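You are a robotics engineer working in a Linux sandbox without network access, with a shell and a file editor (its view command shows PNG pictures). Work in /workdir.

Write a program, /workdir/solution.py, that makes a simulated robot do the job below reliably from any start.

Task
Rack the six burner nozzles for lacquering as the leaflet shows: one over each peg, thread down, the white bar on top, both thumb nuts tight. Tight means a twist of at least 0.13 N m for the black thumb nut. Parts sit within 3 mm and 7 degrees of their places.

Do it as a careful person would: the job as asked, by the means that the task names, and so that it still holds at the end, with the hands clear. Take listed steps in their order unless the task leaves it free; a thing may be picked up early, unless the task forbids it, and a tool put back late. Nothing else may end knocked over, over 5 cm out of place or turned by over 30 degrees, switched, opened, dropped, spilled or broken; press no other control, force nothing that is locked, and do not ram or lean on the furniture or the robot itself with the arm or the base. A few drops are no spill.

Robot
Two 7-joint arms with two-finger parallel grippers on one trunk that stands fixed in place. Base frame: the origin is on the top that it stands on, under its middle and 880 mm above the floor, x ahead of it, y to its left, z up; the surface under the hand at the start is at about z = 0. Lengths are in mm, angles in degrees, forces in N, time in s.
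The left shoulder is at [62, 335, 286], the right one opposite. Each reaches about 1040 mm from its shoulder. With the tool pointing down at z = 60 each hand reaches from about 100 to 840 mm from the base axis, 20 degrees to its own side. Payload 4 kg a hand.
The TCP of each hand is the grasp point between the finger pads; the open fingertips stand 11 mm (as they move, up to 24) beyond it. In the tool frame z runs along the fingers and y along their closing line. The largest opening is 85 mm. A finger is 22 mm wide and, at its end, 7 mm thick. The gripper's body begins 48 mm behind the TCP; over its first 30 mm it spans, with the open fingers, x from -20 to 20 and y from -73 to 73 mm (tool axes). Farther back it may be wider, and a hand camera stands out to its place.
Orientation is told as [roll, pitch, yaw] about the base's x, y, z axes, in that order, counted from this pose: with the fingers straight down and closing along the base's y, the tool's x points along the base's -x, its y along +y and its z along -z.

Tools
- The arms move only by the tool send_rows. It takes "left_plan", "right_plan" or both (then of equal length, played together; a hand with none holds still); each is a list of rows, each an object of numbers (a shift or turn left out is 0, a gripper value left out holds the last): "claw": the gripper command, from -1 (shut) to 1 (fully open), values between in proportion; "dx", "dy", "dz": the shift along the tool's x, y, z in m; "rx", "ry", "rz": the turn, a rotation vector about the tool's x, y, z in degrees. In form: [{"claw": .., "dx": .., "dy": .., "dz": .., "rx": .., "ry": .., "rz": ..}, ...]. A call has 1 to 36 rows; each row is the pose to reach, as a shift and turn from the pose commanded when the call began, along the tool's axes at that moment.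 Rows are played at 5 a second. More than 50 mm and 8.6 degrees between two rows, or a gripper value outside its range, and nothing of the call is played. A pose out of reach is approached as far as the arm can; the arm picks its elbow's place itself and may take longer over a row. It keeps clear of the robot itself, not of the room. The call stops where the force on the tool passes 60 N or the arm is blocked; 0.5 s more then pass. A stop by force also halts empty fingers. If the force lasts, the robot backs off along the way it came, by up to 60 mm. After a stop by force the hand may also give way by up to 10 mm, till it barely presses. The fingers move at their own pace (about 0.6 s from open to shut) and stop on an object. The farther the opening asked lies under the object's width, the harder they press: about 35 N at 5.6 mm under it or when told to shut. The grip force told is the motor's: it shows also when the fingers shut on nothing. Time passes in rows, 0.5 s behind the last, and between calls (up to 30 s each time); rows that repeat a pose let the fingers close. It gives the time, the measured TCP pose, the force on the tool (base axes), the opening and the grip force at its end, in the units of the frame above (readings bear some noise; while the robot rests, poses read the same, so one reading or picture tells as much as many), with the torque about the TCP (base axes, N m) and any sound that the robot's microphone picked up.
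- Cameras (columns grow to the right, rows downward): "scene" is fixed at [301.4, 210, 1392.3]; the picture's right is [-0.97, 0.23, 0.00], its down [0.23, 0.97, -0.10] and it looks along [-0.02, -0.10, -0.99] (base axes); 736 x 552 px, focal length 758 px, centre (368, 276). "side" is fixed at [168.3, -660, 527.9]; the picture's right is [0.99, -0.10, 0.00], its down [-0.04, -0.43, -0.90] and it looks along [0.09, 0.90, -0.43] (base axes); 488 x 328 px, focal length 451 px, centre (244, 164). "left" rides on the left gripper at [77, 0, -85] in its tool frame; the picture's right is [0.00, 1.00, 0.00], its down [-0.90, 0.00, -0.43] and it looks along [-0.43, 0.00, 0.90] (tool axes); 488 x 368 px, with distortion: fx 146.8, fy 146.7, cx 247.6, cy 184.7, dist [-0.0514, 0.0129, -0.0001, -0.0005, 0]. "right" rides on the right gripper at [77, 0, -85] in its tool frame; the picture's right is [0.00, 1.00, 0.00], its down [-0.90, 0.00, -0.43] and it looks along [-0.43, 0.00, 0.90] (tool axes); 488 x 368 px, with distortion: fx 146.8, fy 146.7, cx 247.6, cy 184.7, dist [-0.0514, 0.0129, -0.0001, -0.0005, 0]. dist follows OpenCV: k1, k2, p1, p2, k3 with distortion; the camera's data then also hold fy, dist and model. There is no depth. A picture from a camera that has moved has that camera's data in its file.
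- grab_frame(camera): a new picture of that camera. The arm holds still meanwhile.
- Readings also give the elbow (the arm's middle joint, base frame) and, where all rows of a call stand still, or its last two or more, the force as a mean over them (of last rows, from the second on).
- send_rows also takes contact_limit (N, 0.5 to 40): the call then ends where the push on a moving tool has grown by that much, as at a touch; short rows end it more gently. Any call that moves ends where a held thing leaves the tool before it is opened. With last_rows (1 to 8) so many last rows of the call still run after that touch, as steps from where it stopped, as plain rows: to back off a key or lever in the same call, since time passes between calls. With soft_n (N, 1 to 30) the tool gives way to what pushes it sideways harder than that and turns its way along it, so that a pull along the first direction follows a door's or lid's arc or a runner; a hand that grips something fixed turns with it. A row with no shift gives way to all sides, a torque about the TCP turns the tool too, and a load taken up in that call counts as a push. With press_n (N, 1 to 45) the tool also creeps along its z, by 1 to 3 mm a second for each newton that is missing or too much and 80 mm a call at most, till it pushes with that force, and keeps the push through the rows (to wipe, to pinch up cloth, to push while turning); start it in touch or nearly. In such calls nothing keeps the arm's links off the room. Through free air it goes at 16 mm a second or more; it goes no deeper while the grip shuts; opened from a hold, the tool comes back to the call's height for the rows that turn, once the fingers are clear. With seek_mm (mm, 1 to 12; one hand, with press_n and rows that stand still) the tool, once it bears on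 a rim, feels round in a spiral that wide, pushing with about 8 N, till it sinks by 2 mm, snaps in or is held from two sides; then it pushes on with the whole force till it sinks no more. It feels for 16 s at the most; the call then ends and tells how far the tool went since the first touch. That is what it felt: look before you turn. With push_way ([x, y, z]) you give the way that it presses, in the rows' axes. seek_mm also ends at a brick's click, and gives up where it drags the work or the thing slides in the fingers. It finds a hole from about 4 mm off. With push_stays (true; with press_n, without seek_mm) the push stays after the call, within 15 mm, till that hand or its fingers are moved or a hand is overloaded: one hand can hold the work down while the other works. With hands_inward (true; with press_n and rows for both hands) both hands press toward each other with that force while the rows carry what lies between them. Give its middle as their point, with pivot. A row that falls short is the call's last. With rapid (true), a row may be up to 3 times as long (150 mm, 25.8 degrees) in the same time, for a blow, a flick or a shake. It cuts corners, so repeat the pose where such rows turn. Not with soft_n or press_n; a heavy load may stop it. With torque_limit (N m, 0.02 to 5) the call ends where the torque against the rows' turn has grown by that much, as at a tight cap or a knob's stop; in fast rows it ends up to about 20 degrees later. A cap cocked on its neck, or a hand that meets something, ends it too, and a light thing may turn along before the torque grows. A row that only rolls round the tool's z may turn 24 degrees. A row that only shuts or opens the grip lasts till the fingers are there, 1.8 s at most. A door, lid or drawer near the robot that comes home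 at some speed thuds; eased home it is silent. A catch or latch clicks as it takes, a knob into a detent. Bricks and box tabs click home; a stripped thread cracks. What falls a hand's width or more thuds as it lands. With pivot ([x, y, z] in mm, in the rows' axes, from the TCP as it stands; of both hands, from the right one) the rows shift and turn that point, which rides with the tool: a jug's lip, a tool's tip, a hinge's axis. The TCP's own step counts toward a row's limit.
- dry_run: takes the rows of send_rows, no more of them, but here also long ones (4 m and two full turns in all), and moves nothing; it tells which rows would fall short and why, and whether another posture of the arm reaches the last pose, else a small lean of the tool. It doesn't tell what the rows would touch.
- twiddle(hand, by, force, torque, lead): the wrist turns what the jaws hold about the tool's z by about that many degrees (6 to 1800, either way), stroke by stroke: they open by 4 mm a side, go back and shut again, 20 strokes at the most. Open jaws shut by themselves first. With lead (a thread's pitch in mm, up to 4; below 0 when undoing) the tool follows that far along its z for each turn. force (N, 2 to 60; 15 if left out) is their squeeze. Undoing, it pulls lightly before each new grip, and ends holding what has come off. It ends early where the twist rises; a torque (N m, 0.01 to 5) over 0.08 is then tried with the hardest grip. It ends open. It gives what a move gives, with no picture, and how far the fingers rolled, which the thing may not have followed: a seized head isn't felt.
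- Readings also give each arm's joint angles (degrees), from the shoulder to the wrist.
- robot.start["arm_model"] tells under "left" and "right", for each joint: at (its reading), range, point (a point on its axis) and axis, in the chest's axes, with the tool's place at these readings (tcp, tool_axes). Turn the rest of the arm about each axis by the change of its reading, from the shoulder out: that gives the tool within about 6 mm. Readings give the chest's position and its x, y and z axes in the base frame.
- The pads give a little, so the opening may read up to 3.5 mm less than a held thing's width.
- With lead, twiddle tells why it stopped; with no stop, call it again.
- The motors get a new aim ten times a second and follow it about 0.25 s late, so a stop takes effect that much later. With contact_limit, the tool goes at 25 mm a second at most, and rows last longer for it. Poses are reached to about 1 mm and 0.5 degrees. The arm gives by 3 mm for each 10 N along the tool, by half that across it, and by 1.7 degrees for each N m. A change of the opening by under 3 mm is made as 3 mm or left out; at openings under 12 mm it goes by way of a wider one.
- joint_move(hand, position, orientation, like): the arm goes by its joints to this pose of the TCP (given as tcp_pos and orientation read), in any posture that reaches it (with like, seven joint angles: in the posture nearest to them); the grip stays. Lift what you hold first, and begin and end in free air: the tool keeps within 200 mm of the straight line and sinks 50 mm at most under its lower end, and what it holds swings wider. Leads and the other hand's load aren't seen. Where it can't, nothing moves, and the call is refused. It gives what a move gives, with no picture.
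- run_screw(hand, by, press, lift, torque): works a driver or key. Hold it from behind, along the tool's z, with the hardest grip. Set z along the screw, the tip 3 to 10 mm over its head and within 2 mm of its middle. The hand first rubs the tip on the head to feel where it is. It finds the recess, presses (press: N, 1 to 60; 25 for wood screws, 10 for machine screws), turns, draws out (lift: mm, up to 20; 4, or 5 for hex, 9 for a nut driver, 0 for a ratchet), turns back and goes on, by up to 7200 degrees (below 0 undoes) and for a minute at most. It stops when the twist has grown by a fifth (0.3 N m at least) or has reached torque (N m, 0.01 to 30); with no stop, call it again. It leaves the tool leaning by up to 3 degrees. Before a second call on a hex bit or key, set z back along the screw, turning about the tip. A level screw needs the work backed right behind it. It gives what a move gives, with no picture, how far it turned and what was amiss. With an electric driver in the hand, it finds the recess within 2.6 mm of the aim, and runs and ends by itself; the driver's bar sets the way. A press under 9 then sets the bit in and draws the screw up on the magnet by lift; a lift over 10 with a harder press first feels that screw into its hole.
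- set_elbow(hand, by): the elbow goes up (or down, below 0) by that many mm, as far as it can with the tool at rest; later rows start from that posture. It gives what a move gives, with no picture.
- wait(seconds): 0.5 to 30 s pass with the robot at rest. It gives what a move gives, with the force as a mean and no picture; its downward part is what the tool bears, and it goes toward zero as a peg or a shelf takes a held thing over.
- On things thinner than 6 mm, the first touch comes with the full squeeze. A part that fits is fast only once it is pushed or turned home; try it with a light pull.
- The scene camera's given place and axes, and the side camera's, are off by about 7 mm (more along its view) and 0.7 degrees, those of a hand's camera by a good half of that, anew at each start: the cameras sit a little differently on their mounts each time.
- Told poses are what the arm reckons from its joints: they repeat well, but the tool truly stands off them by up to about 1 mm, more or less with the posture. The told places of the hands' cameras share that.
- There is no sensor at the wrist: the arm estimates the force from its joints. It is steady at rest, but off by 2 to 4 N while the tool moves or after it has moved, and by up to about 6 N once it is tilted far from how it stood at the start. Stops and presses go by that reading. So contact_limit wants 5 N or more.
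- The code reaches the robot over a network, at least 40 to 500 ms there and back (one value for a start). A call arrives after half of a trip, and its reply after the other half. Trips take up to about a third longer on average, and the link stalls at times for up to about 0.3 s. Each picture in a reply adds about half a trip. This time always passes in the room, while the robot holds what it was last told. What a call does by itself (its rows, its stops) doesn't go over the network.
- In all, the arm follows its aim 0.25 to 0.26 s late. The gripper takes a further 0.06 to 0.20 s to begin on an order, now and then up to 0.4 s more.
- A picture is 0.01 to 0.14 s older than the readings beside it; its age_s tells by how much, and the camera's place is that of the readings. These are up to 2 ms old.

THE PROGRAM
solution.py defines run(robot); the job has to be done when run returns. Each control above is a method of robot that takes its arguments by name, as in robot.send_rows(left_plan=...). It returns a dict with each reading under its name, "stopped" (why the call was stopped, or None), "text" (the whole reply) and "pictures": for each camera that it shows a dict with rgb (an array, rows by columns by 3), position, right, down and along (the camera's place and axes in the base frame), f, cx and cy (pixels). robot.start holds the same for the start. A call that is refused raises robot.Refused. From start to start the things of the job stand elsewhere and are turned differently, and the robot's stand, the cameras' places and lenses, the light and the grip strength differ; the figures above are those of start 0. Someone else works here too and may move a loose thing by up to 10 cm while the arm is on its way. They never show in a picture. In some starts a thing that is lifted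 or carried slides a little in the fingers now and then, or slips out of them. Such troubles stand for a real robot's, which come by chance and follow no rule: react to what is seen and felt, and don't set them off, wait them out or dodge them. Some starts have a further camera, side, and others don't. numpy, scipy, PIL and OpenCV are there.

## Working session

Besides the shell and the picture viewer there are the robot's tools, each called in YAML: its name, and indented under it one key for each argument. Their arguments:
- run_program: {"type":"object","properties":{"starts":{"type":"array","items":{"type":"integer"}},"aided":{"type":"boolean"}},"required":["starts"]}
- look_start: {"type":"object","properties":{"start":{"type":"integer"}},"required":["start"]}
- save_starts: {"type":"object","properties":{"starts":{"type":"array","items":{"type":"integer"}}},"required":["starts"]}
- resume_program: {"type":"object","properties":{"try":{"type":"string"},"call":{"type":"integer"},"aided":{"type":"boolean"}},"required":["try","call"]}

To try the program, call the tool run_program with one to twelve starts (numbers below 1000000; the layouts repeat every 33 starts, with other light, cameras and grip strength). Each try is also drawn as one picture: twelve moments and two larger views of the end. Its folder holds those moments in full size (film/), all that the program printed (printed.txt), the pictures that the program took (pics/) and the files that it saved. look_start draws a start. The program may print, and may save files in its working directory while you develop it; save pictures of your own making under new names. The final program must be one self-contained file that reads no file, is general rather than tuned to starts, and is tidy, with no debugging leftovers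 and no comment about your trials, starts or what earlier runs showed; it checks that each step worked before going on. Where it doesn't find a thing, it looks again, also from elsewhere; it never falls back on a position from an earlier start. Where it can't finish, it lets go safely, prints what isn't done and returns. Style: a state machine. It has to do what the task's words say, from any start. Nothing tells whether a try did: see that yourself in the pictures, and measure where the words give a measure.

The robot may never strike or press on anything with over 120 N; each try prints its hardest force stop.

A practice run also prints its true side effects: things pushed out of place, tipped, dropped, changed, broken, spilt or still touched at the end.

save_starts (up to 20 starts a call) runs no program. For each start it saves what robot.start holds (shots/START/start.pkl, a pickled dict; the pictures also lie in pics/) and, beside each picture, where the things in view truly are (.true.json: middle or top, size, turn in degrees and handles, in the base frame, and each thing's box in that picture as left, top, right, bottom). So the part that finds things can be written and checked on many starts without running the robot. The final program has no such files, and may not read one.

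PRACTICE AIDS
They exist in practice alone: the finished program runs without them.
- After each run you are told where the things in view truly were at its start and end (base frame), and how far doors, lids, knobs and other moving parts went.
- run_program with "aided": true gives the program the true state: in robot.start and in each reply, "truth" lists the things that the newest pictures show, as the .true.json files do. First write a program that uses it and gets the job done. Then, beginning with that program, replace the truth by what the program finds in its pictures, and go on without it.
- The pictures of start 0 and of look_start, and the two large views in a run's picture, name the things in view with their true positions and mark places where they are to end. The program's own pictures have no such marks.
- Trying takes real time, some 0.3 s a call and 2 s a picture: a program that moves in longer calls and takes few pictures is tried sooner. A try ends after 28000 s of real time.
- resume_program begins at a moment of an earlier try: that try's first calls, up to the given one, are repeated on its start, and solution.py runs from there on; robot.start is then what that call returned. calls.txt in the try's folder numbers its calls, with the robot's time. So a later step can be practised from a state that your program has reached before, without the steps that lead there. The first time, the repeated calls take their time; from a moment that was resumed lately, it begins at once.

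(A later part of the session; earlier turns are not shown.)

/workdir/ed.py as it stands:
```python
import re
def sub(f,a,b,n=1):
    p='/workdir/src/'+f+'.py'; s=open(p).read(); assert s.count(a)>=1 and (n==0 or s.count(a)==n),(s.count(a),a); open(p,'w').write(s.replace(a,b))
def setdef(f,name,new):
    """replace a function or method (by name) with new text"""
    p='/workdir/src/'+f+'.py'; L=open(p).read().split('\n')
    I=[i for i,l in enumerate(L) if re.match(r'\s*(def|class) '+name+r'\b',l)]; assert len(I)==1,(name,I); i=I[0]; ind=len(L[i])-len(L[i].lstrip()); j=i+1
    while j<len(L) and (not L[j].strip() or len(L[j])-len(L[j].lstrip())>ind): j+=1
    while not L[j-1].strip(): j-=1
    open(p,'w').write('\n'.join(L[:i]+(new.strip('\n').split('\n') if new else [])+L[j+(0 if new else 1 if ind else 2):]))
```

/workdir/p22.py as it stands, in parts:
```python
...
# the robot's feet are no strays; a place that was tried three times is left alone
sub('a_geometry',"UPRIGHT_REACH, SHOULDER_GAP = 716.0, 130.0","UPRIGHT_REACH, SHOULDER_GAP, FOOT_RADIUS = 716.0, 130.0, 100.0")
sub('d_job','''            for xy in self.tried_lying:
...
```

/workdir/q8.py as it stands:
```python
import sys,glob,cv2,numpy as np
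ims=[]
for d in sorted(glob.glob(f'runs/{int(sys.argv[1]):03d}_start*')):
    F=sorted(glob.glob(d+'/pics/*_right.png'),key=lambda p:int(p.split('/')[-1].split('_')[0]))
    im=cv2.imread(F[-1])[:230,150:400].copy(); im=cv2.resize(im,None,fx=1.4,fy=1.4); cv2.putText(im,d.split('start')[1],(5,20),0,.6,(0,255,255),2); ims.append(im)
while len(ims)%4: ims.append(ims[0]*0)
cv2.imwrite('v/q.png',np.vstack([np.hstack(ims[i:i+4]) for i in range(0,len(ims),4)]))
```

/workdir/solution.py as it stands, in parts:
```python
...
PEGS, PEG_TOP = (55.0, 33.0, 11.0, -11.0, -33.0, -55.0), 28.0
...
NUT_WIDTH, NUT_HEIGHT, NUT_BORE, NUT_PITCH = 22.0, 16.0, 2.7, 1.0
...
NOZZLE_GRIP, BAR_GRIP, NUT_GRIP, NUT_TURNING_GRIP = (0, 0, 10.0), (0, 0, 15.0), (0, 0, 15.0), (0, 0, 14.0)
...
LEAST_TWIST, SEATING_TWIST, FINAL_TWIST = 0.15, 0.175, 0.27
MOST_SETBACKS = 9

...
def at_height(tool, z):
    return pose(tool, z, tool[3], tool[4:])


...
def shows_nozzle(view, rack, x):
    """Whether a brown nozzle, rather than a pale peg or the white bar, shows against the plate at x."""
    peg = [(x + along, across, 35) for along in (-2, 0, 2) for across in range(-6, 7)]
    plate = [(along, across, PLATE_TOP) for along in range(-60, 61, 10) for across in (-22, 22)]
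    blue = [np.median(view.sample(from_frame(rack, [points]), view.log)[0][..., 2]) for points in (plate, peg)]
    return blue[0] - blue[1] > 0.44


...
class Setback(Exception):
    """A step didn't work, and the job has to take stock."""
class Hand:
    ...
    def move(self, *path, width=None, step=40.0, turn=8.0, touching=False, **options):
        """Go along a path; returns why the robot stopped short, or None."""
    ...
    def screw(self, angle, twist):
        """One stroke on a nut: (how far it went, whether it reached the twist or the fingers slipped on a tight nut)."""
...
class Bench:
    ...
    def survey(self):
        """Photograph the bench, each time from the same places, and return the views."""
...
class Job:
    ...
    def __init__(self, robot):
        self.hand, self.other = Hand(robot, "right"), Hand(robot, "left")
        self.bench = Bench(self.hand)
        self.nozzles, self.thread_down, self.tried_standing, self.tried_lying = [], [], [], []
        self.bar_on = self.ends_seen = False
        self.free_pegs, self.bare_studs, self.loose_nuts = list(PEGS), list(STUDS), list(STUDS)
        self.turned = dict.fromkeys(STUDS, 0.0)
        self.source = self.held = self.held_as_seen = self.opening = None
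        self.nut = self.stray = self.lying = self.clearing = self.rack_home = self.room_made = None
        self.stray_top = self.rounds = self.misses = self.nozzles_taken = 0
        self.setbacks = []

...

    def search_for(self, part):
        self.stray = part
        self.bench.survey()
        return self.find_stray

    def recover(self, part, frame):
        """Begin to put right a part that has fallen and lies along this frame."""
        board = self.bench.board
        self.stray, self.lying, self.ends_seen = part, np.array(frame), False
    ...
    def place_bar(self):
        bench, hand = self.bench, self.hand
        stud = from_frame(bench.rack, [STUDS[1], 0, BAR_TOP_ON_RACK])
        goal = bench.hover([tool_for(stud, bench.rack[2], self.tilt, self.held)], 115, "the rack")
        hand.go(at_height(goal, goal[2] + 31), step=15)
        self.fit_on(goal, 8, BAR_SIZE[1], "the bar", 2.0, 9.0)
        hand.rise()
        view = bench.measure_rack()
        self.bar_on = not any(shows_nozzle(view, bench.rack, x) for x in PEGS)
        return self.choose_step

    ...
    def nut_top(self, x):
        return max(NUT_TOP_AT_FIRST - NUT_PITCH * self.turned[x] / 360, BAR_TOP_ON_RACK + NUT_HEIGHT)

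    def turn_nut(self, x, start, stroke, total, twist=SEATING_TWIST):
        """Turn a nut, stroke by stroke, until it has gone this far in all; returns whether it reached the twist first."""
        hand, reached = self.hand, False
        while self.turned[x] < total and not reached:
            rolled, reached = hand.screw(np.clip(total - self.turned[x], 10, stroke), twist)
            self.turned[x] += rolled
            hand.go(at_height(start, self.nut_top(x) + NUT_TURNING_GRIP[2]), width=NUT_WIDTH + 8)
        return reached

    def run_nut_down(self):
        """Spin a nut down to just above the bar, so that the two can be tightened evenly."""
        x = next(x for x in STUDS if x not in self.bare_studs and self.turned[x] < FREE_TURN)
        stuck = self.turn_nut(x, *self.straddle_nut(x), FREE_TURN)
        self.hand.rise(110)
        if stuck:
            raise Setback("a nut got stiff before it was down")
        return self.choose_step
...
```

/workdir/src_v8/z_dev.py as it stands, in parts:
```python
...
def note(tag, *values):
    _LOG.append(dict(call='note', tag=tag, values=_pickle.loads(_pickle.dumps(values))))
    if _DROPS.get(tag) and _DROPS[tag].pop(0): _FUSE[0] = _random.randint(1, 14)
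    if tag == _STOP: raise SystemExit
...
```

```bash
cd /workdir && cat > p23.py <<'E'
from ed import *
setdef('d_job','turn_nut','''
    def turn_nut(self, x, start, stroke, total, twist=SEATING_TWIST):
        """Turn a nut, stroke by stroke, until it has gone this far in all; returns whether it reached the twist first."""
        hand, reached, short = self.hand, False, 0.0
        while self.turned[x] < total and not reached:
            rolled, reached = hand.screw(np.clip(total - self.turned[x], 10, stroke - short), twist)
            self.turned[x] += rolled
            note("twiddle", x, self.turned[x], hand.aim - start, reached, twist)
            # Close to the robot's body the wrist may not come all the way back; the next stroke is that much shorter.
            back = at_height(start, self.nut_top(x) + NUT_TURNING_GRIP[2])
            stop = hand.move(back, width=NUT_WIDTH + 8)
            short = abs(back[3] - hand.aim[3]) if stop else 0.0
            if stop and (hand.reply["stopped"] or short > 25 or np.linalg.norm((hand.aim - back)[:3]) > 2):
                raise Setback(stop)
        return reached
''')
sub('d_job','''        self.bar_on = not any(shows_nozzle(view, bench.rack, x) for x in PEGS)
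''','''        if any(shows_nozzle(view, bench.rack, x) for x in PEGS):
            raise Setback("the bar doesn't cover the nozzles")
        self.bar_on = True
''')
setdef('d_job','search_for','''
    def search_for(self, part):
        self.stray, self.searches = part, self.searches + 1
        if self.searches > MOST_SEARCHES:
            return self.give_up
        self.bench.survey()
        return self.find_stray
''')
sub('d_job',"self.stray_top = self.rounds = self.misses = self.nozzles_taken = 0","self.stray_top = self.searches = self.rounds = self.misses = self.nozzles_taken = 0")
sub('a_geometry',"MOST_SETBACKS = 9","MOST_SETBACKS, MOST_SEARCHES = 9, 15")
E
python p23.py && python final.py && python -c "import solution" && diff solution_043.py solution.py; cp solution.py solution_046.py; grep -n -i -E 'start ?[0-9]|debug|trial|truth|open\(' solution.py
```

```text
1513 lines
60c60
< MOST_SETBACKS = 9
---
> MOST_SETBACKS, MOST_SEARCHES = 9, 15
964c964
<         self.stray_top = self.rounds = self.misses = self.nozzles_taken = 0
---
>         self.stray_top = self.searches = self.rounds = self.misses = self.nozzles_taken = 0
1077c1077,1079
<         self.stray = part
---
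>         self.stray, self.searches = part, self.searches + 1
>         if self.searches > MOST_SEARCHES:
>             return self.give_up
1369c1371,1373
<         self.bar_on = not any(shows_nozzle(view, bench.rack, x) for x in PEGS)
---
>         if any(shows_nozzle(view, bench.rack, x) for x in PEGS):
>             raise Setback("the bar doesn't cover the nozzles")
>         self.bar_on = True
1460c1464
<         hand, reached = self.hand, False
---
>         hand, reached, short = self.hand, False, 0.0
1462c1466
<             rolled, reached = hand.screw(np.clip(total - self.turned[x], 10, stroke), twist)
---
>             rolled, reached = hand.screw(np.clip(total - self.turned[x], 10, stroke - short), twist)
1464c1468,1473
<             hand.go(at_height(start, self.nut_top(x) + NUT_TURNING_GRIP[2]), width=NUT_WIDTH + 8)
---
>             # Close to the robot's body the wrist may not come all the way back; the next stroke is that much shorter.
>             back = at_height(start, self.nut_top(x) + NUT_TURNING_GRIP[2])
>             stop = hand.move(back, width=NUT_WIDTH + 8)
>             short = abs(back[3] - hand.aim[3]) if stop else 0.0
>             if stop and (hand.reply["stopped"] or short > 25 or np.linalg.norm((hand.aim - back)[:3]) > 2):
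>                 raise Setback(stop)
378:    def gaps(trial):
379:        origin = positions + axes @ trial[:3]
380:        way = np.einsum("nij,nj->ni", axes, Rotation.from_rotvec(trial[3:], degrees=True).apply(rays))
384:    def refined(trial):
386:            same = np.linalg.norm(gaps(trial), axis=1) < gate
387:            trial = optimize.least_squares(lambda x: np.r_[gaps(x)[same].ravel(), x[:3] / 20, x[3:] / 2], trial,
389:        return trial
391:    def agreement(trial, scale):
392:        return np.exp(-np.sum(gaps(trial) ** 2, axis=1) / scale ** 2).sum()
394:    trials = [np.r_[shift, 0, 0, 0] for shift in itertools.product(np.arange(-18.0, 19, 3), repeat=3)]
395:    trials = sorted(trials, key=lambda trial: -agreement(trial, 4.0))[:6]
396:    mount = max(map(refined, trials), key=lambda trial: agreement(trial, 1.0))
```

run_program:
  starts: [123,124,125,126,127,128,129,130,131,132,147,150]

```text
start 123: the program ran to its end; ended at 1075 s after 408 calls; force stops 0; side effects: none; picture: runs/046_start123/film.png
truly, at the start (base frame, mm): steel lacquering rack middle [193.0, 191.0, 33.0], turned -85.0 degrees; burner nozzle middle [269.0, 144.0, 17.0], turned -94.0 degrees; burner nozzle middle [293.0, 84.0, 17.0], turned -18.0 degrees; burner nozzle middle [327.0, 16.0, 17.0], turned -67.0 degrees; burner nozzle middle [463.0, 50.0, 17.0], turned 3.0 degrees; burner nozzle middle [445.0, 118.0, 17.0], turned -10.0 degrees; burner nozzle middle [360.0, -31.0, 17.0], turned -93.0 degrees; white keeper bar middle [337.0, 224.0, 23.0], turned 5.0 degrees; black thumb nut middle [288.0, 273.0, 17.0], turned 95.0 degrees; black thumb nut middle [377.0, 281.0, 17.0], turned 95.0 degrees; cleaner lid middle [339.0, 467.0, 223.0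], turned -81.0 degrees; ultrasonic cleaner plug middle [627.0, 552.0, 170.0], turned -81.0 degrees; ultrasonic cleaner middle [339.0, 467.0, 105.0], turned -81.0 degrees; air chamber middle [405.0, 2.0, 21.0], turned -26.0 degrees; air chamber middle [397.0, 38.0, 21.0], turned 11.0 degrees; air chamber middle [411.0, -41.0, 21.0], turned -114.0 degrees
truly, at the end (base frame, mm): steel lacquering rack middle [193.0, 190.0, 33.0], turned -85.0 degrees; burner nozzle middle [198.0, 135.0, 28.0], turned -95.0 degrees; burner nozzle middle [196.0, 157.0, 28.0], turned -19.0 degrees; burner nozzle middle [193.0, 179.0, 28.0], turned -66.0 degrees; burner nozzle middle [188.0, 244.0, 28.0], turned -57.0 degrees; burner nozzle middle [192.0, 201.0, 28.0], turned -10.0 degrees; burner nozzle middle [189.0, 222.0, 28.0], turned -63.0 degrees; white keeper bar middle [192.0, 190.0, 48.0], turned -85.0 degrees; black thumb nut middle [200.0, 112.0, 60.0], turned 34.0 degrees; black thumb nut middle [186.0, 267.0, 60.0], turned -5.0 degrees; threaded pipe nipple middle [241.0, 42.0, 6.0], turned -64.0 degrees; threaded pipe nipple middle [203.0, 19.0, 6.0], turned -68.0 degrees; threaded pipe nipple middle [252.0, 30.0, 6.0], turned -72.0 degrees; threaded pipe nipple middle [210.0, 8.0, 6.0], turned -68.0 degrees; threaded pipe nipple middle [257.0, 18.0, 6.0], turned -72.0 degrees; threaded pipe nipple middle [217.0, -3.0, 6.0], turned -68.0 degrees
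truly, parts that move: cleaner timer turns from 0 (shut) to 270 (open) degrees: 0 at the start, 0 to 0 on the way, 0 at the end
pick_bar: the held thing left the tool
Done.

start 124: the program ran to its end; ended at 894 s after 375 calls; force stops 0; side effects: none; picture: runs/046_start124/film.png
truly, at the start (base frame, mm): steel lacquering rack middle [259.0, 66.0, 33.0], turned -97.0 degrees; burner nozzle middle [407.0, 9.0, 17.0], turned -76.0 degrees; burner nozzle middle [202.0, 58.0, 17.0], turned -57.0 degrees; burner nozzle middle [492.0, -3.0, 17.0], turned 107.0 degrees; burner nozzle middle [480.0, -165.0, 17.0], turned -120.0 degrees; burner nozzle middle [466.0, -106.0, 17.0], turned -103.0 degrees; burner nozzle middle [311.0, -17.0, 17.0], turned 145.0 degrees; white keeper bar middle [413.0, 78.0, 23.0], turned -7.0 degrees; black thumb nut middle [375.0, 136.0, 17.0], turned 83.0 degrees; black thumb nut middle [464.0, 125.0, 17.0], turned 83.0 degrees; cleaner lid middle [464.0, 308.0, 223.0], turned -97.0 degrees; 17 mm spanner middle [680.0, -125.0, 408.0], turned 160.0 degrees; ultrasonic cleaner middle [464.0, 308.0, 105.0], turned -97.0 degrees; cleaner timer middle [359.0, 249.0, 61.0], turned to 0.0 degrees (shut 0.0, open 270.0); air chamber middle [404.0, -157.0, 21.0], turned -42.0 degrees; air chamber middle [406.0, -121.0, 21.0], turned -5.0 degrees
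truly, at the end (base frame, mm): steel lacquering rack middle [258.0, 65.0, 33.0], turned -97.0 degrees; burner nozzle middle [257.0, 54.0, 28.0], turned -76.0 degrees; burner nozzle middle [252.0, 11.0, 28.0], turned -12.0 degrees; burner nozzle middle [260.0, 76.0, 28.0], turned 106.0 degrees; burner nozzle middle [265.0, 119.0, 28.0], turned -120.0 degrees; burner nozzle middle [262.0, 98.0, 28.0], turned -103.0 degrees; burner nozzle middle [255.0, 33.0, 28.0], turned 144.0 degrees; white keeper bar middle [258.0, 66.0, 48.0], turned -97.0 degrees; black thumb nut middle [249.0, -12.0, 60.0], turned 71.0 degrees; black thumb nut middle [268.0, 143.0, 60.0], turned -25.0 degrees; threaded pipe nipple middle [256.0, -75.0, 6.0], turned -79.0 degrees; threaded pipe nipple middle [263.0, -89.0, 6.0], turned -87.0 degrees; threaded pipe nipple middle [213.0, -87.0, 6.0], turned -83.0 degrees; threaded pipe nipple middle [266.0, -102.0, 6.0], turned -87.0 degrees; threaded pipe nipple middle [217.0, -99.0, 6.0], turned -84.0 degrees; threaded pipe nipple middle [266.0, -115.0, 6.0], turned -87.0 degrees
truly, parts that move: cleaner timer turns from 0 (shut) to 270 (open) degrees: 0 at the start, 0 to 0 on the way, 0 at the end
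Done.

start 125: the program ran to its end; ended at 896 s after 364 calls; force stops 0; side effects: none; picture: runs/046_start125/film.png
truly, at the start (base frame, mm): steel lacquering rack middle [215.0, 118.0, 33.0], turned -79.0 degrees; burner nozzle middle [326.0, 35.0, 17.0], turned 58.0 degrees; burner nozzle middle [320.0, 121.0, 17.0], turned 107.0 degrees; burner nozzle middle [403.0, 136.0, 17.0], turned -171.0 degrees; burner nozzle middle [449.0, 116.0, 17.0], turned 118.0 degrees; burner nozzle middle [375.0, -43.0, 17.0], turned -79.0 degrees; burner nozzle middle [380.0, -61.0, 17.0], turned -79.0 degrees; white keeper bar middle [356.0, 188.0, 23.0], turned 10.0 degrees; black thumb nut middle [302.0, 233.0, 17.0], turned 100.0 degrees; black thumb nut middle [391.0, 248.0, 17.0], turned 100.0 degrees; cleaner lid middle [355.0, 426.0, 223.0], turned -79.0 degrees; air chamber middle [430.0, 0.0, 21.0], turned 13.0 degrees; air chamber middle [440.0, -36.0, 21.0], turned -24.0 degrees; air chamber middle [417.0, 40.0, 21.0], turned -151.0 degrees; air chamber middle [394.0, 12.0, 15.0], turned -160.0 degrees; domed cap middle [411.0, -108.0, 26.0], turned -79.0 degrees
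truly, at the end (base frame, mm): steel lacquering rack middle [215.0, 116.0, 33.0], turned -79.0 degrees; burner nozzle middle [221.0, 84.0, 28.0], turned 58.0 degrees; burner nozzle middle [226.0, 63.0, 28.0], turned 106.0 degrees; burner nozzle middle [217.0, 106.0, 28.0], turned -171.0 degrees; burner nozzle middle [209.0, 148.0, 28.0], turned 118.0 degrees; burner nozzle middle [213.0, 127.0, 28.0], turned -80.0 degrees; burner nozzle middle [205.0, 171.0, 28.0], turned -79.0 degrees; white keeper bar middle [215.0, 116.0, 48.0], turned -79.0 degrees; black thumb nut middle [230.0, 40.0, 60.0], turned 49.0 degrees; black thumb nut middle [201.0, 193.0, 60.0], turned -15.0 degrees; threaded pipe nipple middle [274.0, -2.0, 6.0], turned -62.0 degrees; threaded pipe nipple middle [237.0, -27.0, 6.0], turned -66.0 degrees; threaded pipe nipple middle [285.0, -14.0, 6.0], turned -69.0 degrees; threaded pipe nipple middle [244.0, -37.0, 6.0], turned -66.0 degrees; threaded pipe nipple middle [291.0, -25.0, 6.0], turned -70.0 degrees; threaded pipe nipple middle [252.0, -48.0, 6.0], turned -66.0 degrees
truly, parts that move: cleaner timer turns from 0 (shut) to 270 (open) degrees: 0 at the start, 0 to 0 on the way, 0 at the end
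Done.

start 126: the program ran to its end; ended at 884 s after 362 calls; force stops 0; side effects: none; picture: runs/046_start126/film.png
truly, at the start (base frame, mm): steel lacquering rack middle [228.0, 157.0, 33.0], turned -88.0 degrees; burner nozzle middle [310.0, 57.0, 17.0], turned -15.0 degrees; burner nozzle middle [450.0, 88.0, 17.0], turned 64.0 degrees; burner nozzle middle [167.0, 132.0, 17.0], turned -79.0 degrees; burner nozzle middle [304.0, 127.0, 17.0], turned -157.0 degrees; burner nozzle middle [343.0, 102.0, 17.0], turned -119.0 degrees; burner nozzle middle [390.0, 123.0, 17.0], turned -157.0 degrees; white keeper bar middle [379.0, 185.0, 23.0], turned 0.0 degrees; black thumb nut middle [334.0, 238.0, 17.0], turned 90.0 degrees; black thumb nut middle [424.0, 239.0, 17.0], turned 90.0 degrees; lid middle [380.0, 625.0, 164.0], turned -90.0 degrees; cleaner lid middle [401.0, 420.0, 223.0], turned -90.0 degrees; bottle of cleaning concentrate middle [380.0, 625.0, 84.0], turned -90.0 degrees; ultrasonic cleaner plug middle [699.0, 462.0, 170.0], turned -90.0 degrees; ultrasonic cleaner middle [401.0, 420.0, 105.0], turned -90.0 degrees; ultrasonic cleaner cord middle [613.0, 464.0, 30.0]
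truly, at the end (base frame, mm): steel lacquering rack middle [227.0, 156.0, 33.0], turned -88.0 degrees; burner nozzle middle [226.0, 167.0, 28.0], turned -16.0 degrees; burner nozzle middle [225.0, 211.0, 28.0], turned 63.0 degrees; burner nozzle middle [229.0, 101.0, 28.0], turned -79.0 degrees; burner nozzle middle [228.0, 123.0, 28.0], turned -157.0 degrees; burner nozzle middle [228.0, 145.0, 28.0], turned -119.0 degrees; burner nozzle middle [226.0, 189.0, 28.0], turned -157.0 degrees; white keeper bar middle [227.0, 156.0, 48.0], turned -88.0 degrees; black thumb nut middle [230.0, 78.0, 60.0], turned 27.0 degrees; black thumb nut middle [225.0, 234.0, 60.0], turned -27.0 degrees; threaded pipe nipple middle [242.0, 14.0, 6.0], turned -72.0 degrees; threaded pipe nipple middle [251.0, 1.0, 6.0], turned -80.0 degrees; threaded pipe nipple middle [201.0, -3.0, 6.0], turned -76.0 degrees; threaded pipe nipple middle [255.0, -11.0, 6.0], turned -80.0 degrees; threaded pipe nipple middle [206.0, -15.0, 6.0], turned -77.0 degrees; threaded pipe nipple middle [257.0, -24.0, 6.0], turned -80.0 degrees
truly, parts that move: cleaner timer turns from 0 (shut) to 270 (open) degrees: 0 at the start, 0 to 0 on the way, 0 at the end
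Done.

start 127: the program ran to its end; ended at 976 s after 401 calls; force stops 0; side effects: none; picture: runs/046_start127/film.png
truly, at the start (base frame, mm): steel lacquering rack middle [216.0, 69.0, 33.0], turned -92.0 degrees; burner nozzle middle [305.0, 10.0, 17.0], turned 168.0 degrees; burner nozzle middle [142.0, -50.0, 17.0], turned 12.0 degrees; burner nozzle middle [357.0, 17.0, 17.0], turned 156.0 degrees; burner nozzle middle [293.0, -111.0, 17.0], turned -81.0 degrees; burner nozzle middle [452.0, -30.0, 17.0], turned 164.0 degrees; burner nozzle middle [429.0, -93.0, 17.0], turned 180.0 degrees; white keeper bar middle [363.0, 81.0, 23.0], turned 0.0 degrees; black thumb nut middle [318.0, 134.0, 17.0], turned 90.0 degrees; black thumb nut middle [408.0, 134.0, 17.0], turned 90.0 degrees; cleaner lid middle [391.0, 320.0, 223.0], turned -92.0 degrees; ultrasonic cleaner middle [391.0, 320.0, 105.0], turned -92.0 degrees; ultrasonic cleaner plug middle [690.0, 348.0, 170.0], turned -92.0 degrees; 17 mm spanner middle [641.0, -95.0, 408.0], turned 165.0 degrees; nozzle rack leaflet middle [566.0, -105.0, 115.0], turned -93.0 degrees; 19 mm spanner middle [632.0, -323.0, 399.0], turned 166.0 degrees
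truly, at the end (base frame, mm): steel lacquering rack middle [217.0, 68.0, 33.0], turned -92.0 degrees; burner nozzle middle [215.0, 13.0, 28.0], turned 167.0 degrees; burner nozzle middle [215.0, 34.0, 28.0], turned 12.0 degrees; burner nozzle middle [217.0, 57.0, 28.0], turned 156.0 degrees; burner nozzle middle [218.0, 78.0, 28.0], turned -51.0 degrees; burner nozzle middle [218.0, 100.0, 28.0], turned -136.0 degrees; burner nozzle middle [219.0, 122.0, 28.0], turned 179.0 degrees; white keeper bar middle [216.0, 67.0, 48.0], turned -93.0 degrees; black thumb nut middle [221.0, 146.0, 60.0], turned -66.0 degrees; black thumb nut middle [214.0, -10.0, 60.0], turned 74.0 degrees; threaded pipe nipple middle [215.0, -79.0, 6.0], turned -75.0 degrees; threaded pipe nipple middle [223.0, -93.0, 6.0], turned -82.0 degrees; threaded pipe nipple middle [173.0, -95.0, 6.0], turned -79.0 degrees; threaded pipe nipple middle [226.0, -105.0, 6.0], turned -83.0 degrees; threaded pipe nipple middle [177.0, -107.0, 6.0], turned -79.0 degrees; domed cap middle [330.0, -52.0, 15.0], turned -173.0 degrees
truly, parts that move: cleaner timer turns from 0 (shut) to 270 (open) degrees: 0 at the start, 0 to 0 on the way, 0 at the end
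pick_nut: a nut is no longer where it was seen
Done.

start 128: the program ran to its end; ended at 933 s after 368 calls; force stops 0; side effects: none; picture: runs/046_start128/film.png
truly, at the start (base frame, mm): steel lacquering rack middle [252.0, 114.0, 33.0], turned -111.0 degrees; burner nozzle middle [342.0, 61.0, 17.0], turned -25.0 degrees; burner nozzle middle [315.0, 25.0, 17.0], turned -159.0 degrees; burner nozzle middle [471.0, -59.0, 17.0], turned 139.0 degrees; burner nozzle middle [447.0, -112.0, 17.0], turned 111.0 degrees; burner nozzle middle [452.0, 31.0, 17.0], turned 4.0 degrees; burner nozzle middle [405.0, 42.0, 17.0], turned 142.0 degrees; white keeper bar middle [414.0, 118.0, 23.0], turned -9.0 degrees; black thumb nut middle [378.0, 178.0, 17.0], turned 81.0 degrees; black thumb nut middle [467.0, 163.0, 17.0], turned 81.0 degrees; cleaner lid middle [476.0, 343.0, 223.0], turned -99.0 degrees; ultrasonic cleaner middle [476.0, 343.0, 105.0], turned -99.0 degrees; 17 mm spanner middle [673.0, -100.0, 408.0], turned 158.0 degrees; cleaner timer middle [369.0, 288.0, 61.0], turned to 0.0 degrees (shut 0.0, open 270.0); lid middle [490.0, 548.0, 164.0], turned -99.0 degrees; nozzle rack leaflet middle [597.0, -81.0, 115.0], turned -98.0 degrees
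truly, at the end (base frame, mm): steel lacquering rack middle [252.0, 114.0, 33.0], turned -112.0 degrees; burner nozzle middle [232.0, 63.0, 28.0], turned -25.0 degrees; burner nozzle middle [239.0, 84.0, 28.0], turned -159.0 degrees; burner nozzle middle [264.0, 144.0, 28.0], turned 138.0 degrees; burner nozzle middle [272.0, 165.0, 28.0], turned 111.0 degrees; burner nozzle middle [256.0, 124.0, 28.0], turned 3.0 degrees; burner nozzle middle [247.0, 103.0, 28.0], turned 142.0 degrees; white keeper bar middle [251.0, 114.0, 48.0], turned -112.0 degrees; black thumb nut middle [223.0, 41.0, 60.0], turned -13.0 degrees; black thumb nut middle [281.0, 186.0, 60.0], turned -36.0 degrees; threaded pipe nipple middle [252.0, -31.0, 6.0], turned -82.0 degrees; threaded pipe nipple middle [208.0, -41.0, 6.0], turned -86.0 degrees; threaded pipe nipple middle [258.0, -46.0, 6.0], turned -90.0 degrees; threaded pipe nipple middle [211.0, -54.0, 6.0], turned -86.0 degrees; threaded pipe nipple middle [260.0, -59.0, 6.0], turned -90.0 degrees; threaded pipe nipple middle [215.0, -66.0, 6.0], turned -86.0 degrees
truly, parts that move: cleaner timer turns from 0 (shut) to 270 (open) degrees: 0 at the start, 0 to 0 on the way, 0 at the end
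Done.

start 129: the program ran to its end; ended at 852 s after 362 calls; force stops 0; side effects: none; picture: runs/046_start129/film.png
truly, at the start (base frame, mm): steel lacquering rack middle [226.0, 144.0, 33.0], turned -88.0 degrees; burner nozzle middle [343.0, 111.0, 17.0], turned -73.0 degrees; burner nozzle middle [459.0, 50.0, 17.0], turned -99.0 degrees; burner nozzle middle [397.0, 130.0, 17.0], turned -144.0 degrees; burner nozzle middle [315.0, 20.0, 17.0], turned 58.0 degrees; burner nozzle middle [453.0, 9.0, 17.0], turned -142.0 degrees; burner nozzle middle [302.0, 54.0, 17.0], turned -84.0 degrees; white keeper bar middle [379.0, 190.0, 23.0], turned 4.0 degrees; black thumb nut middle [330.0, 239.0, 17.0], turned 94.0 degrees; black thumb nut middle [420.0, 246.0, 17.0], turned 94.0 degrees; cleaner lid middle [386.0, 426.0, 223.0], turned -86.0 degrees; ultrasonic cleaner middle [386.0, 426.0, 105.0], turned -86.0 degrees; cleaner timer middle [293.0, 347.0, 61.0], turned to 0.0 degrees (shut 0.0, open 270.0); ultrasonic cleaner plug middle [680.0, 486.0, 170.0], turned -86.0 degrees; 17 mm spanner middle [679.0, 40.0, 408.0], turned 171.0 degrees; nozzle rack parts board middle [377.0, 215.0, 10.0], turned 4.0 degrees
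truly, at the end (base frame, mm): steel lacquering rack middle [225.0, 142.0, 33.0], turned -88.0 degrees; burner nozzle middle [226.0, 109.0, 28.0], turned -73.0 degrees; burner nozzle middle [224.0, 176.0, 28.0], turned -99.0 degrees; burner nozzle middle [225.0, 154.0, 28.0], turned -145.0 degrees; burner nozzle middle [225.0, 132.0, 28.0], turned 57.0 degrees; burner nozzle middle [223.0, 197.0, 28.0], turned -142.0 degrees; burner nozzle middle [227.0, 88.0, 28.0], turned -88.0 degrees; white keeper bar middle [225.0, 142.0, 48.0], turned -88.0 degrees; black thumb nut middle [228.0, 64.0, 60.0], turned 35.0 degrees; black thumb nut middle [223.0, 220.0, 60.0], turned -15.0 degrees; threaded pipe nipple middle [253.0, 10.0, 6.0], turned -69.0 degrees; threaded pipe nipple middle [263.0, -3.0, 6.0], turned -76.0 degrees; threaded pipe nipple middle [213.0, -10.0, 6.0], turned -73.0 degrees; threaded pipe nipple middle [219.0, -21.0, 6.0], turned -73.0 degrees; threaded pipe nipple middle [267.0, -15.0, 6.0], turned -77.0 degrees; threaded pipe nipple middle [226.0, -32.0, 6.0], turned -73.0 degrees
truly, parts that move: cleaner timer turns from 0 (shut) to 270 (open) degrees: 0 at the start, 0 to 0 on the way, 0 at the end
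Done.

start 130: the program ran to its end; ended at 912 s after 363 calls; force stops 0; side effects: none; picture: runs/046_start130/film.png
truly, at the start (base frame, mm): steel lacquering rack middle [239.0, 120.0, 33.0], turned -87.0 degrees; burner nozzle middle [469.0, 60.0, 17.0], turned -57.0 degrees; burner nozzle middle [415.0, 91.0, 17.0], turned -4.0 degrees; burner nozzle middle [178.0, 136.0, 17.0], turned -5.0 degrees; burner nozzle middle [324.0, 89.0, 17.0], turned -131.0 degrees; burner nozzle middle [468.0, 100.0, 17.0], turned 87.0 degrees; burner nozzle middle [367.0, -79.0, 17.0], turned -89.0 degrees; white keeper bar middle [389.0, 158.0, 23.0], turned 3.0 degrees; black thumb nut middle [341.0, 208.0, 17.0], turned 93.0 degrees; black thumb nut middle [431.0, 213.0, 17.0], turned 93.0 degrees; cleaner lid middle [400.0, 393.0, 223.0], turned -87.0 degrees; cleaner timer middle [306.0, 316.0, 61.0], turned to 0.0 degrees (shut 0.0, open 270.0); ultrasonic cleaner middle [400.0, 393.0, 105.0], turned -87.0 degrees; air chamber middle [415.0, -39.0, 21.0], turned 5.0 degrees; air chamber middle [408.0, 2.0, 21.0], turned -159.0 degrees; air chamber middle [420.0, -76.0, 21.0], turned -32.0 degrees
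truly, at the end (base frame, mm): steel lacquering rack middle [239.0, 119.0, 33.0], turned -87.0 degrees; burner nozzle middle [236.0, 174.0, 28.0], turned -58.0 degrees; burner nozzle middle [239.0, 108.0, 28.0], turned -4.0 degrees; burner nozzle middle [241.0, 64.0, 28.0], turned -4.0 degrees; burner nozzle middle [240.0, 86.0, 28.0], turned -131.0 degrees; burner nozzle middle [238.0, 130.0, 28.0], turned 88.0 degrees; burner nozzle middle [237.0, 152.0, 28.0], turned -89.0 degrees; white keeper bar middle [238.0, 118.0, 48.0], turned -87.0 degrees; black thumb nut middle [242.0, 41.0, 60.0], turned 35.0 degrees; black thumb nut middle [235.0, 197.0, 60.0], turned -27.0 degrees; threaded pipe nipple middle [260.0, -20.0, 6.0], turned -70.0 degrees; threaded pipe nipple middle [270.0, -33.0, 6.0], turned -77.0 degrees; threaded pipe nipple middle [220.0, -39.0, 6.0], turned -74.0 degrees; threaded pipe nipple middle [274.0, -45.0, 6.0], turned -78.0 degrees; threaded pipe nipple middle [225.0, -51.0, 6.0], turned -74.0 degrees; threaded pipe nipple middle [232.0, -62.0, 6.0], turned -74.0 degrees
truly, parts that move: cleaner timer turns from 0 (shut) to 270 (open) degrees: 0 at the start, 0 to 0 on the way, 0 at the end
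Done.

start 131: the program ran to its end; ended at 975 s after 387 calls; force stops 0; side effects: none; picture: runs/046_start131/film.png
truly, at the start (base frame, mm): steel lacquering rack middle [223.0, 163.0, 33.0], turned -80.0 degrees; burner nozzle middle [306.0, 140.0, 17.0], turned 92.0 degrees; burner nozzle middle [329.0, 36.0, 17.0], turned -53.0 degrees; burner nozzle middle [363.0, 146.0, 17.0], turned 25.0 degrees; burner nozzle middle [467.0, 43.0, 17.0], turned 141.0 degrees; burner nozzle middle [451.0, 91.0, 17.0], turned -1.0 degrees; burner nozzle middle [180.0, 78.0, 17.0], turned 38.0 degrees; white keeper bar middle [360.0, 213.0, 23.0], turned 9.0 degrees; black thumb nut middle [307.0, 258.0, 17.0], turned 99.0 degrees; black thumb nut middle [395.0, 272.0, 17.0], turned 99.0 degrees; cleaner lid middle [351.0, 454.0, 223.0], turned -80.0 degrees; ultrasonic cleaner plug middle [638.0, 544.0, 170.0], turned -80.0 degrees; ultrasonic cleaner middle [351.0, 454.0, 105.0], turned -80.0 degrees; air chamber middle [417.0, 26.0, 21.0], turned 12.0 degrees; air chamber middle [405.0, 67.0, 21.0], turned -152.0 degrees; air chamber middle [425.0, -10.0, 21.0], turned -25.0 degrees
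truly, at the end (base frame, mm): steel lacquering rack middle [223.0, 162.0, 33.0], turned -81.0 degrees; burner nozzle middle [232.0, 108.0, 28.0], turned 92.0 degrees; burner nozzle middle [221.0, 173.0, 28.0], turned -54.0 degrees; burner nozzle middle [224.0, 152.0, 28.0], turned 25.0 degrees; burner nozzle middle [214.0, 216.0, 28.0], turned 140.0 degrees; burner nozzle middle [218.0, 195.0, 28.0], turned 9.0 degrees; burner nozzle middle [228.0, 130.0, 28.0], turned 37.0 degrees; white keeper bar middle [222.0, 162.0, 48.0], turned -81.0 degrees; black thumb nut middle [235.0, 85.0, 60.0], turned 45.0 degrees; black thumb nut middle [210.0, 239.0, 60.0], turned 35.0 degrees; threaded pipe nipple middle [260.0, 27.0, 6.0], turned -63.0 degrees; threaded pipe nipple middle [271.0, 15.0, 6.0], turned -71.0 degrees; threaded pipe nipple middle [222.0, 4.0, 6.0], turned -67.0 degrees; threaded pipe nipple middle [277.0, 4.0, 6.0], turned -71.0 degrees; threaded pipe nipple middle [229.0, -7.0, 6.0], turned -67.0 degrees; threaded pipe nipple middle [281.0, -8.0, 6.0], turned -71.0 degrees
truly, parts that move: cleaner timer turns from 0 (shut) to 270 (open) degrees: 0 at the start, 0 to 0 on the way, 0 at the end
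pick_nut: a nut is no longer where it was seen
Done.

start 132: the program ran to its end; ended at 1058 s after 545 calls; force stops 0; side effects: none; picture: runs/046_start132/film.png
truly, at the start (base frame, mm): steel lacquering rack middle [190.0, 147.0, 33.0], turned -85.0 degrees; burner nozzle middle [362.0, 137.0, 17.0], turned -60.0 degrees; burner nozzle middle [265.0, 98.0, 17.0], turned 28.0 degrees; burner nozzle middle [432.0, 119.0, 17.0], turned 54.0 degrees; burner nozzle middle [188.0, 29.0, 17.0], turned -164.0 degrees; burner nozzle middle [463.0, 72.0, 17.0], turned 91.0 degrees; burner nozzle middle [467.0, -59.0, 17.0], turned 122.0 degrees; white keeper bar middle [344.0, 200.0, 23.0], turned 12.0 degrees; black thumb nut middle [289.0, 242.0, 17.0], turned 102.0 degrees; black thumb nut middle [377.0, 262.0, 17.0], turned 102.0 degrees; cleaner lid middle [344.0, 444.0, 223.0], turned -81.0 degrees; ultrasonic cleaner middle [344.0, 444.0, 105.0], turned -81.0 degrees; ultrasonic cleaner plug middle [632.0, 531.0, 170.0], turned -81.0 degrees; lid middle [292.0, 644.0, 164.0], turned -81.0 degrees; cleaner timer middle [259.0, 358.0, 61.0], turned to 0.0 degrees (shut 0.0, open 270.0); ultrasonic cleaner cord middle [547.0, 520.0, 30.0]
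truly, at the end (base frame, mm): steel lacquering rack middle [190.0, 145.0, 33.0], turned -86.0 degrees; burner nozzle middle [191.0, 134.0, 28.0], turned -61.0 degrees; burner nozzle middle [194.0, 91.0, 28.0], turned 27.0 degrees; burner nozzle middle [189.0, 156.0, 28.0], turned 53.0 degrees; burner nozzle middle [193.0, 112.0, 28.0], turned -165.0 degrees; burner nozzle middle [186.0, 200.0, 28.0], turned -158.0 degrees; burner nozzle middle [188.0, 179.0, 28.0], turned 121.0 degrees; white keeper bar middle [190.0, 146.0, 48.0], turned -86.0 degrees; black thumb nut middle [196.0, 68.0, 60.0], turned 65.0 degrees; black thumb nut middle [185.0, 223.0, 60.0], turned -13.0 degrees; threaded pipe nipple middle [249.0, 18.0, 6.0], turned -63.0 degrees; threaded pipe nipple middle [211.0, -5.0, 6.0], turned -67.0 degrees; threaded pipe nipple middle [218.0, -16.0, 6.0], turned -68.0 degrees; threaded pipe nipple middle [260.0, 7.0, 6.0], turned -71.0 degrees; threaded pipe nipple middle [225.0, -26.0, 6.0], turned -68.0 degrees; threaded pipe nipple middle [266.0, -5.0, 6.0], turned -72.0 degrees
truly, parts that move: cleaner timer turns from 0 (shut) to 270 (open) degrees: 0 at the start, 0 to 0 on the way, 0 at the end
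pick_nozzle: the held thing left the tool
Done.

start 147: the program ran to its end; ended at 1068 s after 399 calls; force stops 0; side effects: none; picture: runs/046_start147/film.png
truly, at the start (base frame, mm): steel lacquering rack middle [200.0, 189.0, 33.0], turned -91.0 degrees; burner nozzle middle [267.0, 84.0, 17.0], turned -98.0 degrees; burner nozzle middle [263.0, 126.0, 17.0], turned -171.0 degrees; burner nozzle middle [412.0, 106.0, 17.0], turned -63.0 degrees; burner nozzle middle [430.0, -76.0, 17.0], turned -6.0 degrees; burner nozzle middle [285.0, 35.0, 17.0], turned -76.0 degrees; burner nozzle middle [313.0, 141.0, 17.0], turned -95.0 degrees; white keeper bar middle [346.0, 222.0, 23.0], turned 3.0 degrees; black thumb nut middle [298.0, 273.0, 17.0], turned 93.0 degrees; black thumb nut middle [388.0, 278.0, 17.0], turned 93.0 degrees; cleaner lid middle [355.0, 458.0, 223.0], turned -87.0 degrees; ultrasonic cleaner plug middle [651.0, 515.0, 170.0], turned -87.0 degrees; air chamber middle [374.0, 26.0, 21.0], turned 5.0 degrees; air chamber middle [378.0, -11.0, 21.0], turned -32.0 degrees; air chamber middle [366.0, 67.0, 21.0], turned -159.0 degrees; air chamber middle [379.0, -54.0, 21.0], turned -120.0 degrees
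truly, at the end (base frame, mm): steel lacquering rack middle [200.0, 187.0, 33.0], turned -91.0 degrees; burner nozzle middle [200.0, 176.0, 28.0], turned -98.0 degrees; burner nozzle middle [199.0, 132.0, 28.0], turned -172.0 degrees; burner nozzle middle [200.0, 219.0, 28.0], turned -63.0 degrees; burner nozzle middle [201.0, 242.0, 28.0], turned -6.0 degrees; burner nozzle middle [200.0, 198.0, 28.0], turned -76.0 degrees; burner nozzle middle [199.0, 154.0, 28.0], turned -95.0 degrees; white keeper bar middle [199.0, 187.0, 48.0], turned -91.0 degrees; black thumb nut middle [199.0, 109.0, 60.0], turned 33.0 degrees; black thumb nut middle [201.0, 265.0, 60.0], turned -25.0 degrees; threaded pipe nipple middle [218.0, 44.0, 6.0], turned -69.0 degrees; threaded pipe nipple middle [228.0, 31.0, 6.0], turned -77.0 degrees; threaded pipe nipple middle [178.0, 25.0, 6.0], turned -73.0 degrees; threaded pipe nipple middle [232.0, 19.0, 6.0], turned -77.0 degrees; threaded pipe nipple middle [184.0, 13.0, 6.0], turned -74.0 degrees; threaded pipe nipple middle [190.0, 2.0, 6.0], turned -74.0 degrees
truly, parts that move: cleaner timer turns from 0 (shut) to 270 (open) degrees: 0 at the start, 0 to 0 on the way, 0 at the end
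pick_nut: a nut is no longer where it was seen
Done.

start 150: the program ran to its end; ended at 1147 s after 434 calls; force stops 0; side effects: none; picture: runs/046_start150/film.png
truly, at the start (base frame, mm): steel lacquering rack middle [178.0, 289.0, 33.0], turned -76.0 degrees; burner nozzle middle [284.0, 186.0, 17.0], turned -83.0 degrees; burner nozzle middle [293.0, 165.0, 17.0], turned -84.0 degrees; burner nozzle middle [279.0, 262.0, 17.0], turned 32.0 degrees; burner nozzle middle [295.0, 130.0, 17.0], turned -170.0 degrees; burner nozzle middle [331.0, 271.0, 17.0], turned 114.0 degrees; burner nozzle middle [415.0, 185.0, 17.0], turned 149.0 degrees; white keeper bar middle [334.0, 346.0, 23.0], turned 6.0 degrees; black thumb nut middle [284.0, 394.0, 17.0], turned 96.0 degrees; black thumb nut middle [373.0, 403.0, 17.0], turned 96.0 degrees; cleaner lid middle [333.0, 582.0, 223.0], turned -84.0 degrees; domed cap middle [342.0, 44.0, 26.0], turned -84.0 degrees; domed cap middle [345.0, 14.0, 25.0], turned -84.0 degrees; air chamber middle [380.0, 71.0, 21.0], turned -117.0 degrees; ultrasonic cleaner plug middle [625.0, 652.0, 170.0], turned -84.0 degrees; domed cap middle [347.0, -22.0, 25.0], turned -84.0 degrees
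truly, at the end (base frame, mm): steel lacquering rack middle [179.0, 290.0, 33.0], turned -77.0 degrees; burner nozzle middle [187.0, 257.0, 28.0], turned -84.0 degrees; burner nozzle middle [177.0, 301.0, 28.0], turned -103.0 degrees; burner nozzle middle [191.0, 237.0, 28.0], turned 31.0 degrees; burner nozzle middle [172.0, 322.0, 28.0], turned -159.0 degrees; burner nozzle middle [182.0, 279.0, 28.0], turned 113.0 degrees; burner nozzle middle [167.0, 343.0, 28.0], turned 160.0 degrees; white keeper bar middle [179.0, 290.0, 48.0], turned 103.0 degrees; black thumb nut middle [197.0, 214.0, 60.0], turned 54.0 degrees; black thumb nut middle [162.0, 366.0, 60.0], turned -2.0 degrees; threaded pipe nipple middle [215.0, 162.0, 6.0], turned -67.0 degrees; threaded pipe nipple middle [225.0, 149.0, 6.0], turned -74.0 degrees; threaded pipe nipple middle [175.0, 141.0, 6.0], turned -71.0 degrees; threaded pipe nipple middle [230.0, 137.0, 6.0], turned -75.0 degrees; threaded pipe nipple middle [181.0, 129.0, 6.0], turned -71.0 degrees; threaded pipe nipple middle [233.0, 125.0, 6.0], turned -75.0 degrees
truly, parts that move: cleaner timer turns from 0 (shut) to 270 (open) degrees: 0 at the start, 0 to 0 on the way, 0 at the end
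Done.
```

```bash
cd /workdir; cmp solution.py runs/046_start150/solution.py && echo same file; python q8.py 46 && python -c "
import cv2; cv2.imwrite('v/ends.png', cv2.resize(cv2.imread('v/q.png'),None,fx=.8,fy=.8,interpolation=cv2.INTER_AREA))" && python q7.py 46 123:193,190,-85 132:190,145,-86 && cp v/q.png v/sides.png; tail -14 solution.py
```

```text
same file
        self.hand.rise(CLEAR_HEIGHT)


def run(robot):
    job = Job(robot)
    state = job.park_other_arm
    while state and job.tries_left >= -2:
        try:
            state = state()
        except (Setback, robot.Refused) as reason:
            print(f"{state.__name__}: {str(reason).split(';')[0].split(': ')[-1]}")
            job.setbacks.append(job.left_to_do())
            state = job.regroup if job.tries_left >= -1 else job.give_up
    print("Not done: " + job.left_to_do() if job.left_to_do() else "Done.")
```

View /workdir/v/ends.png

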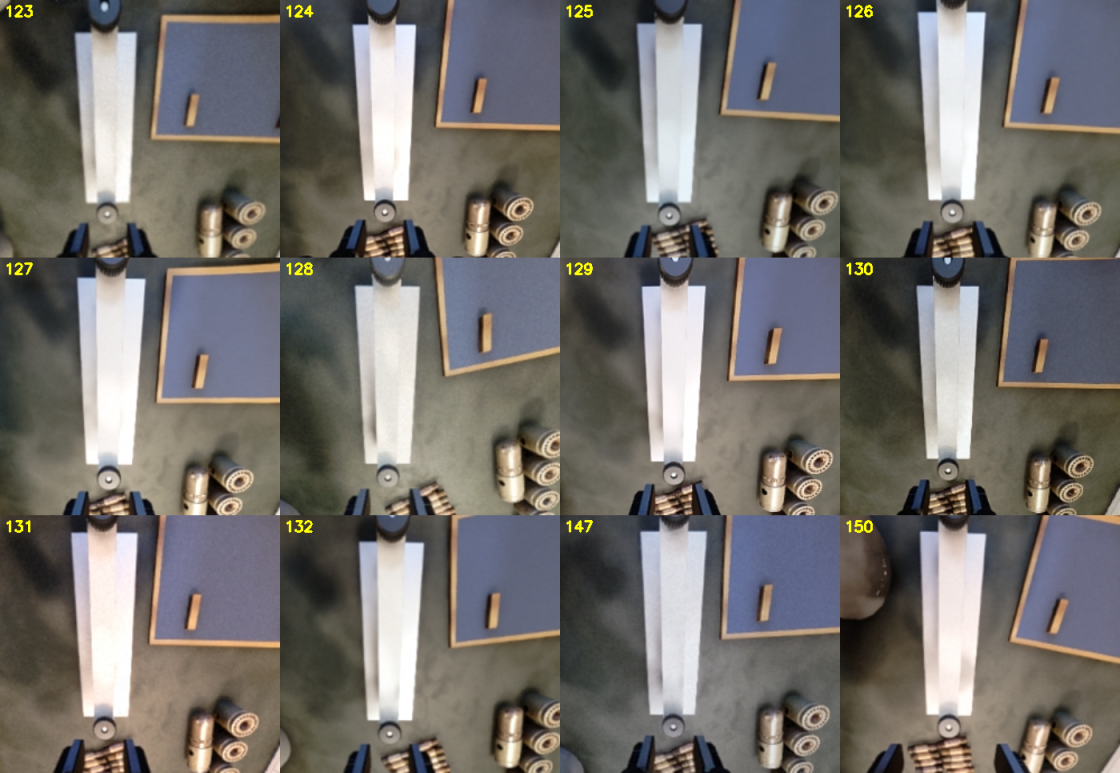

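View /workdir/v/sides.png

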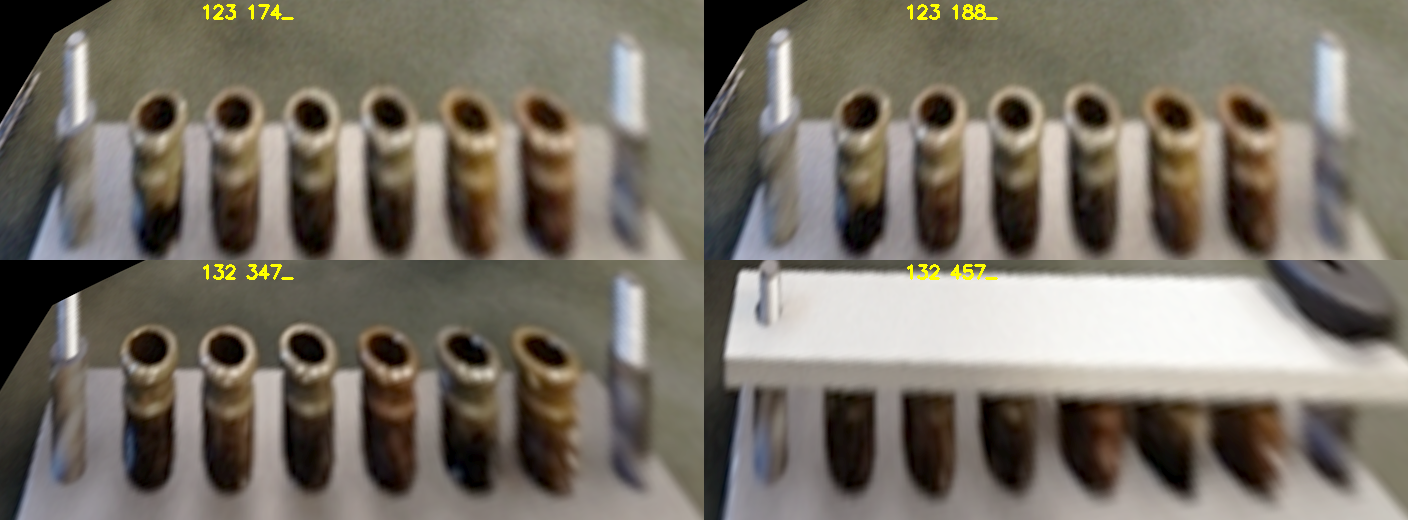

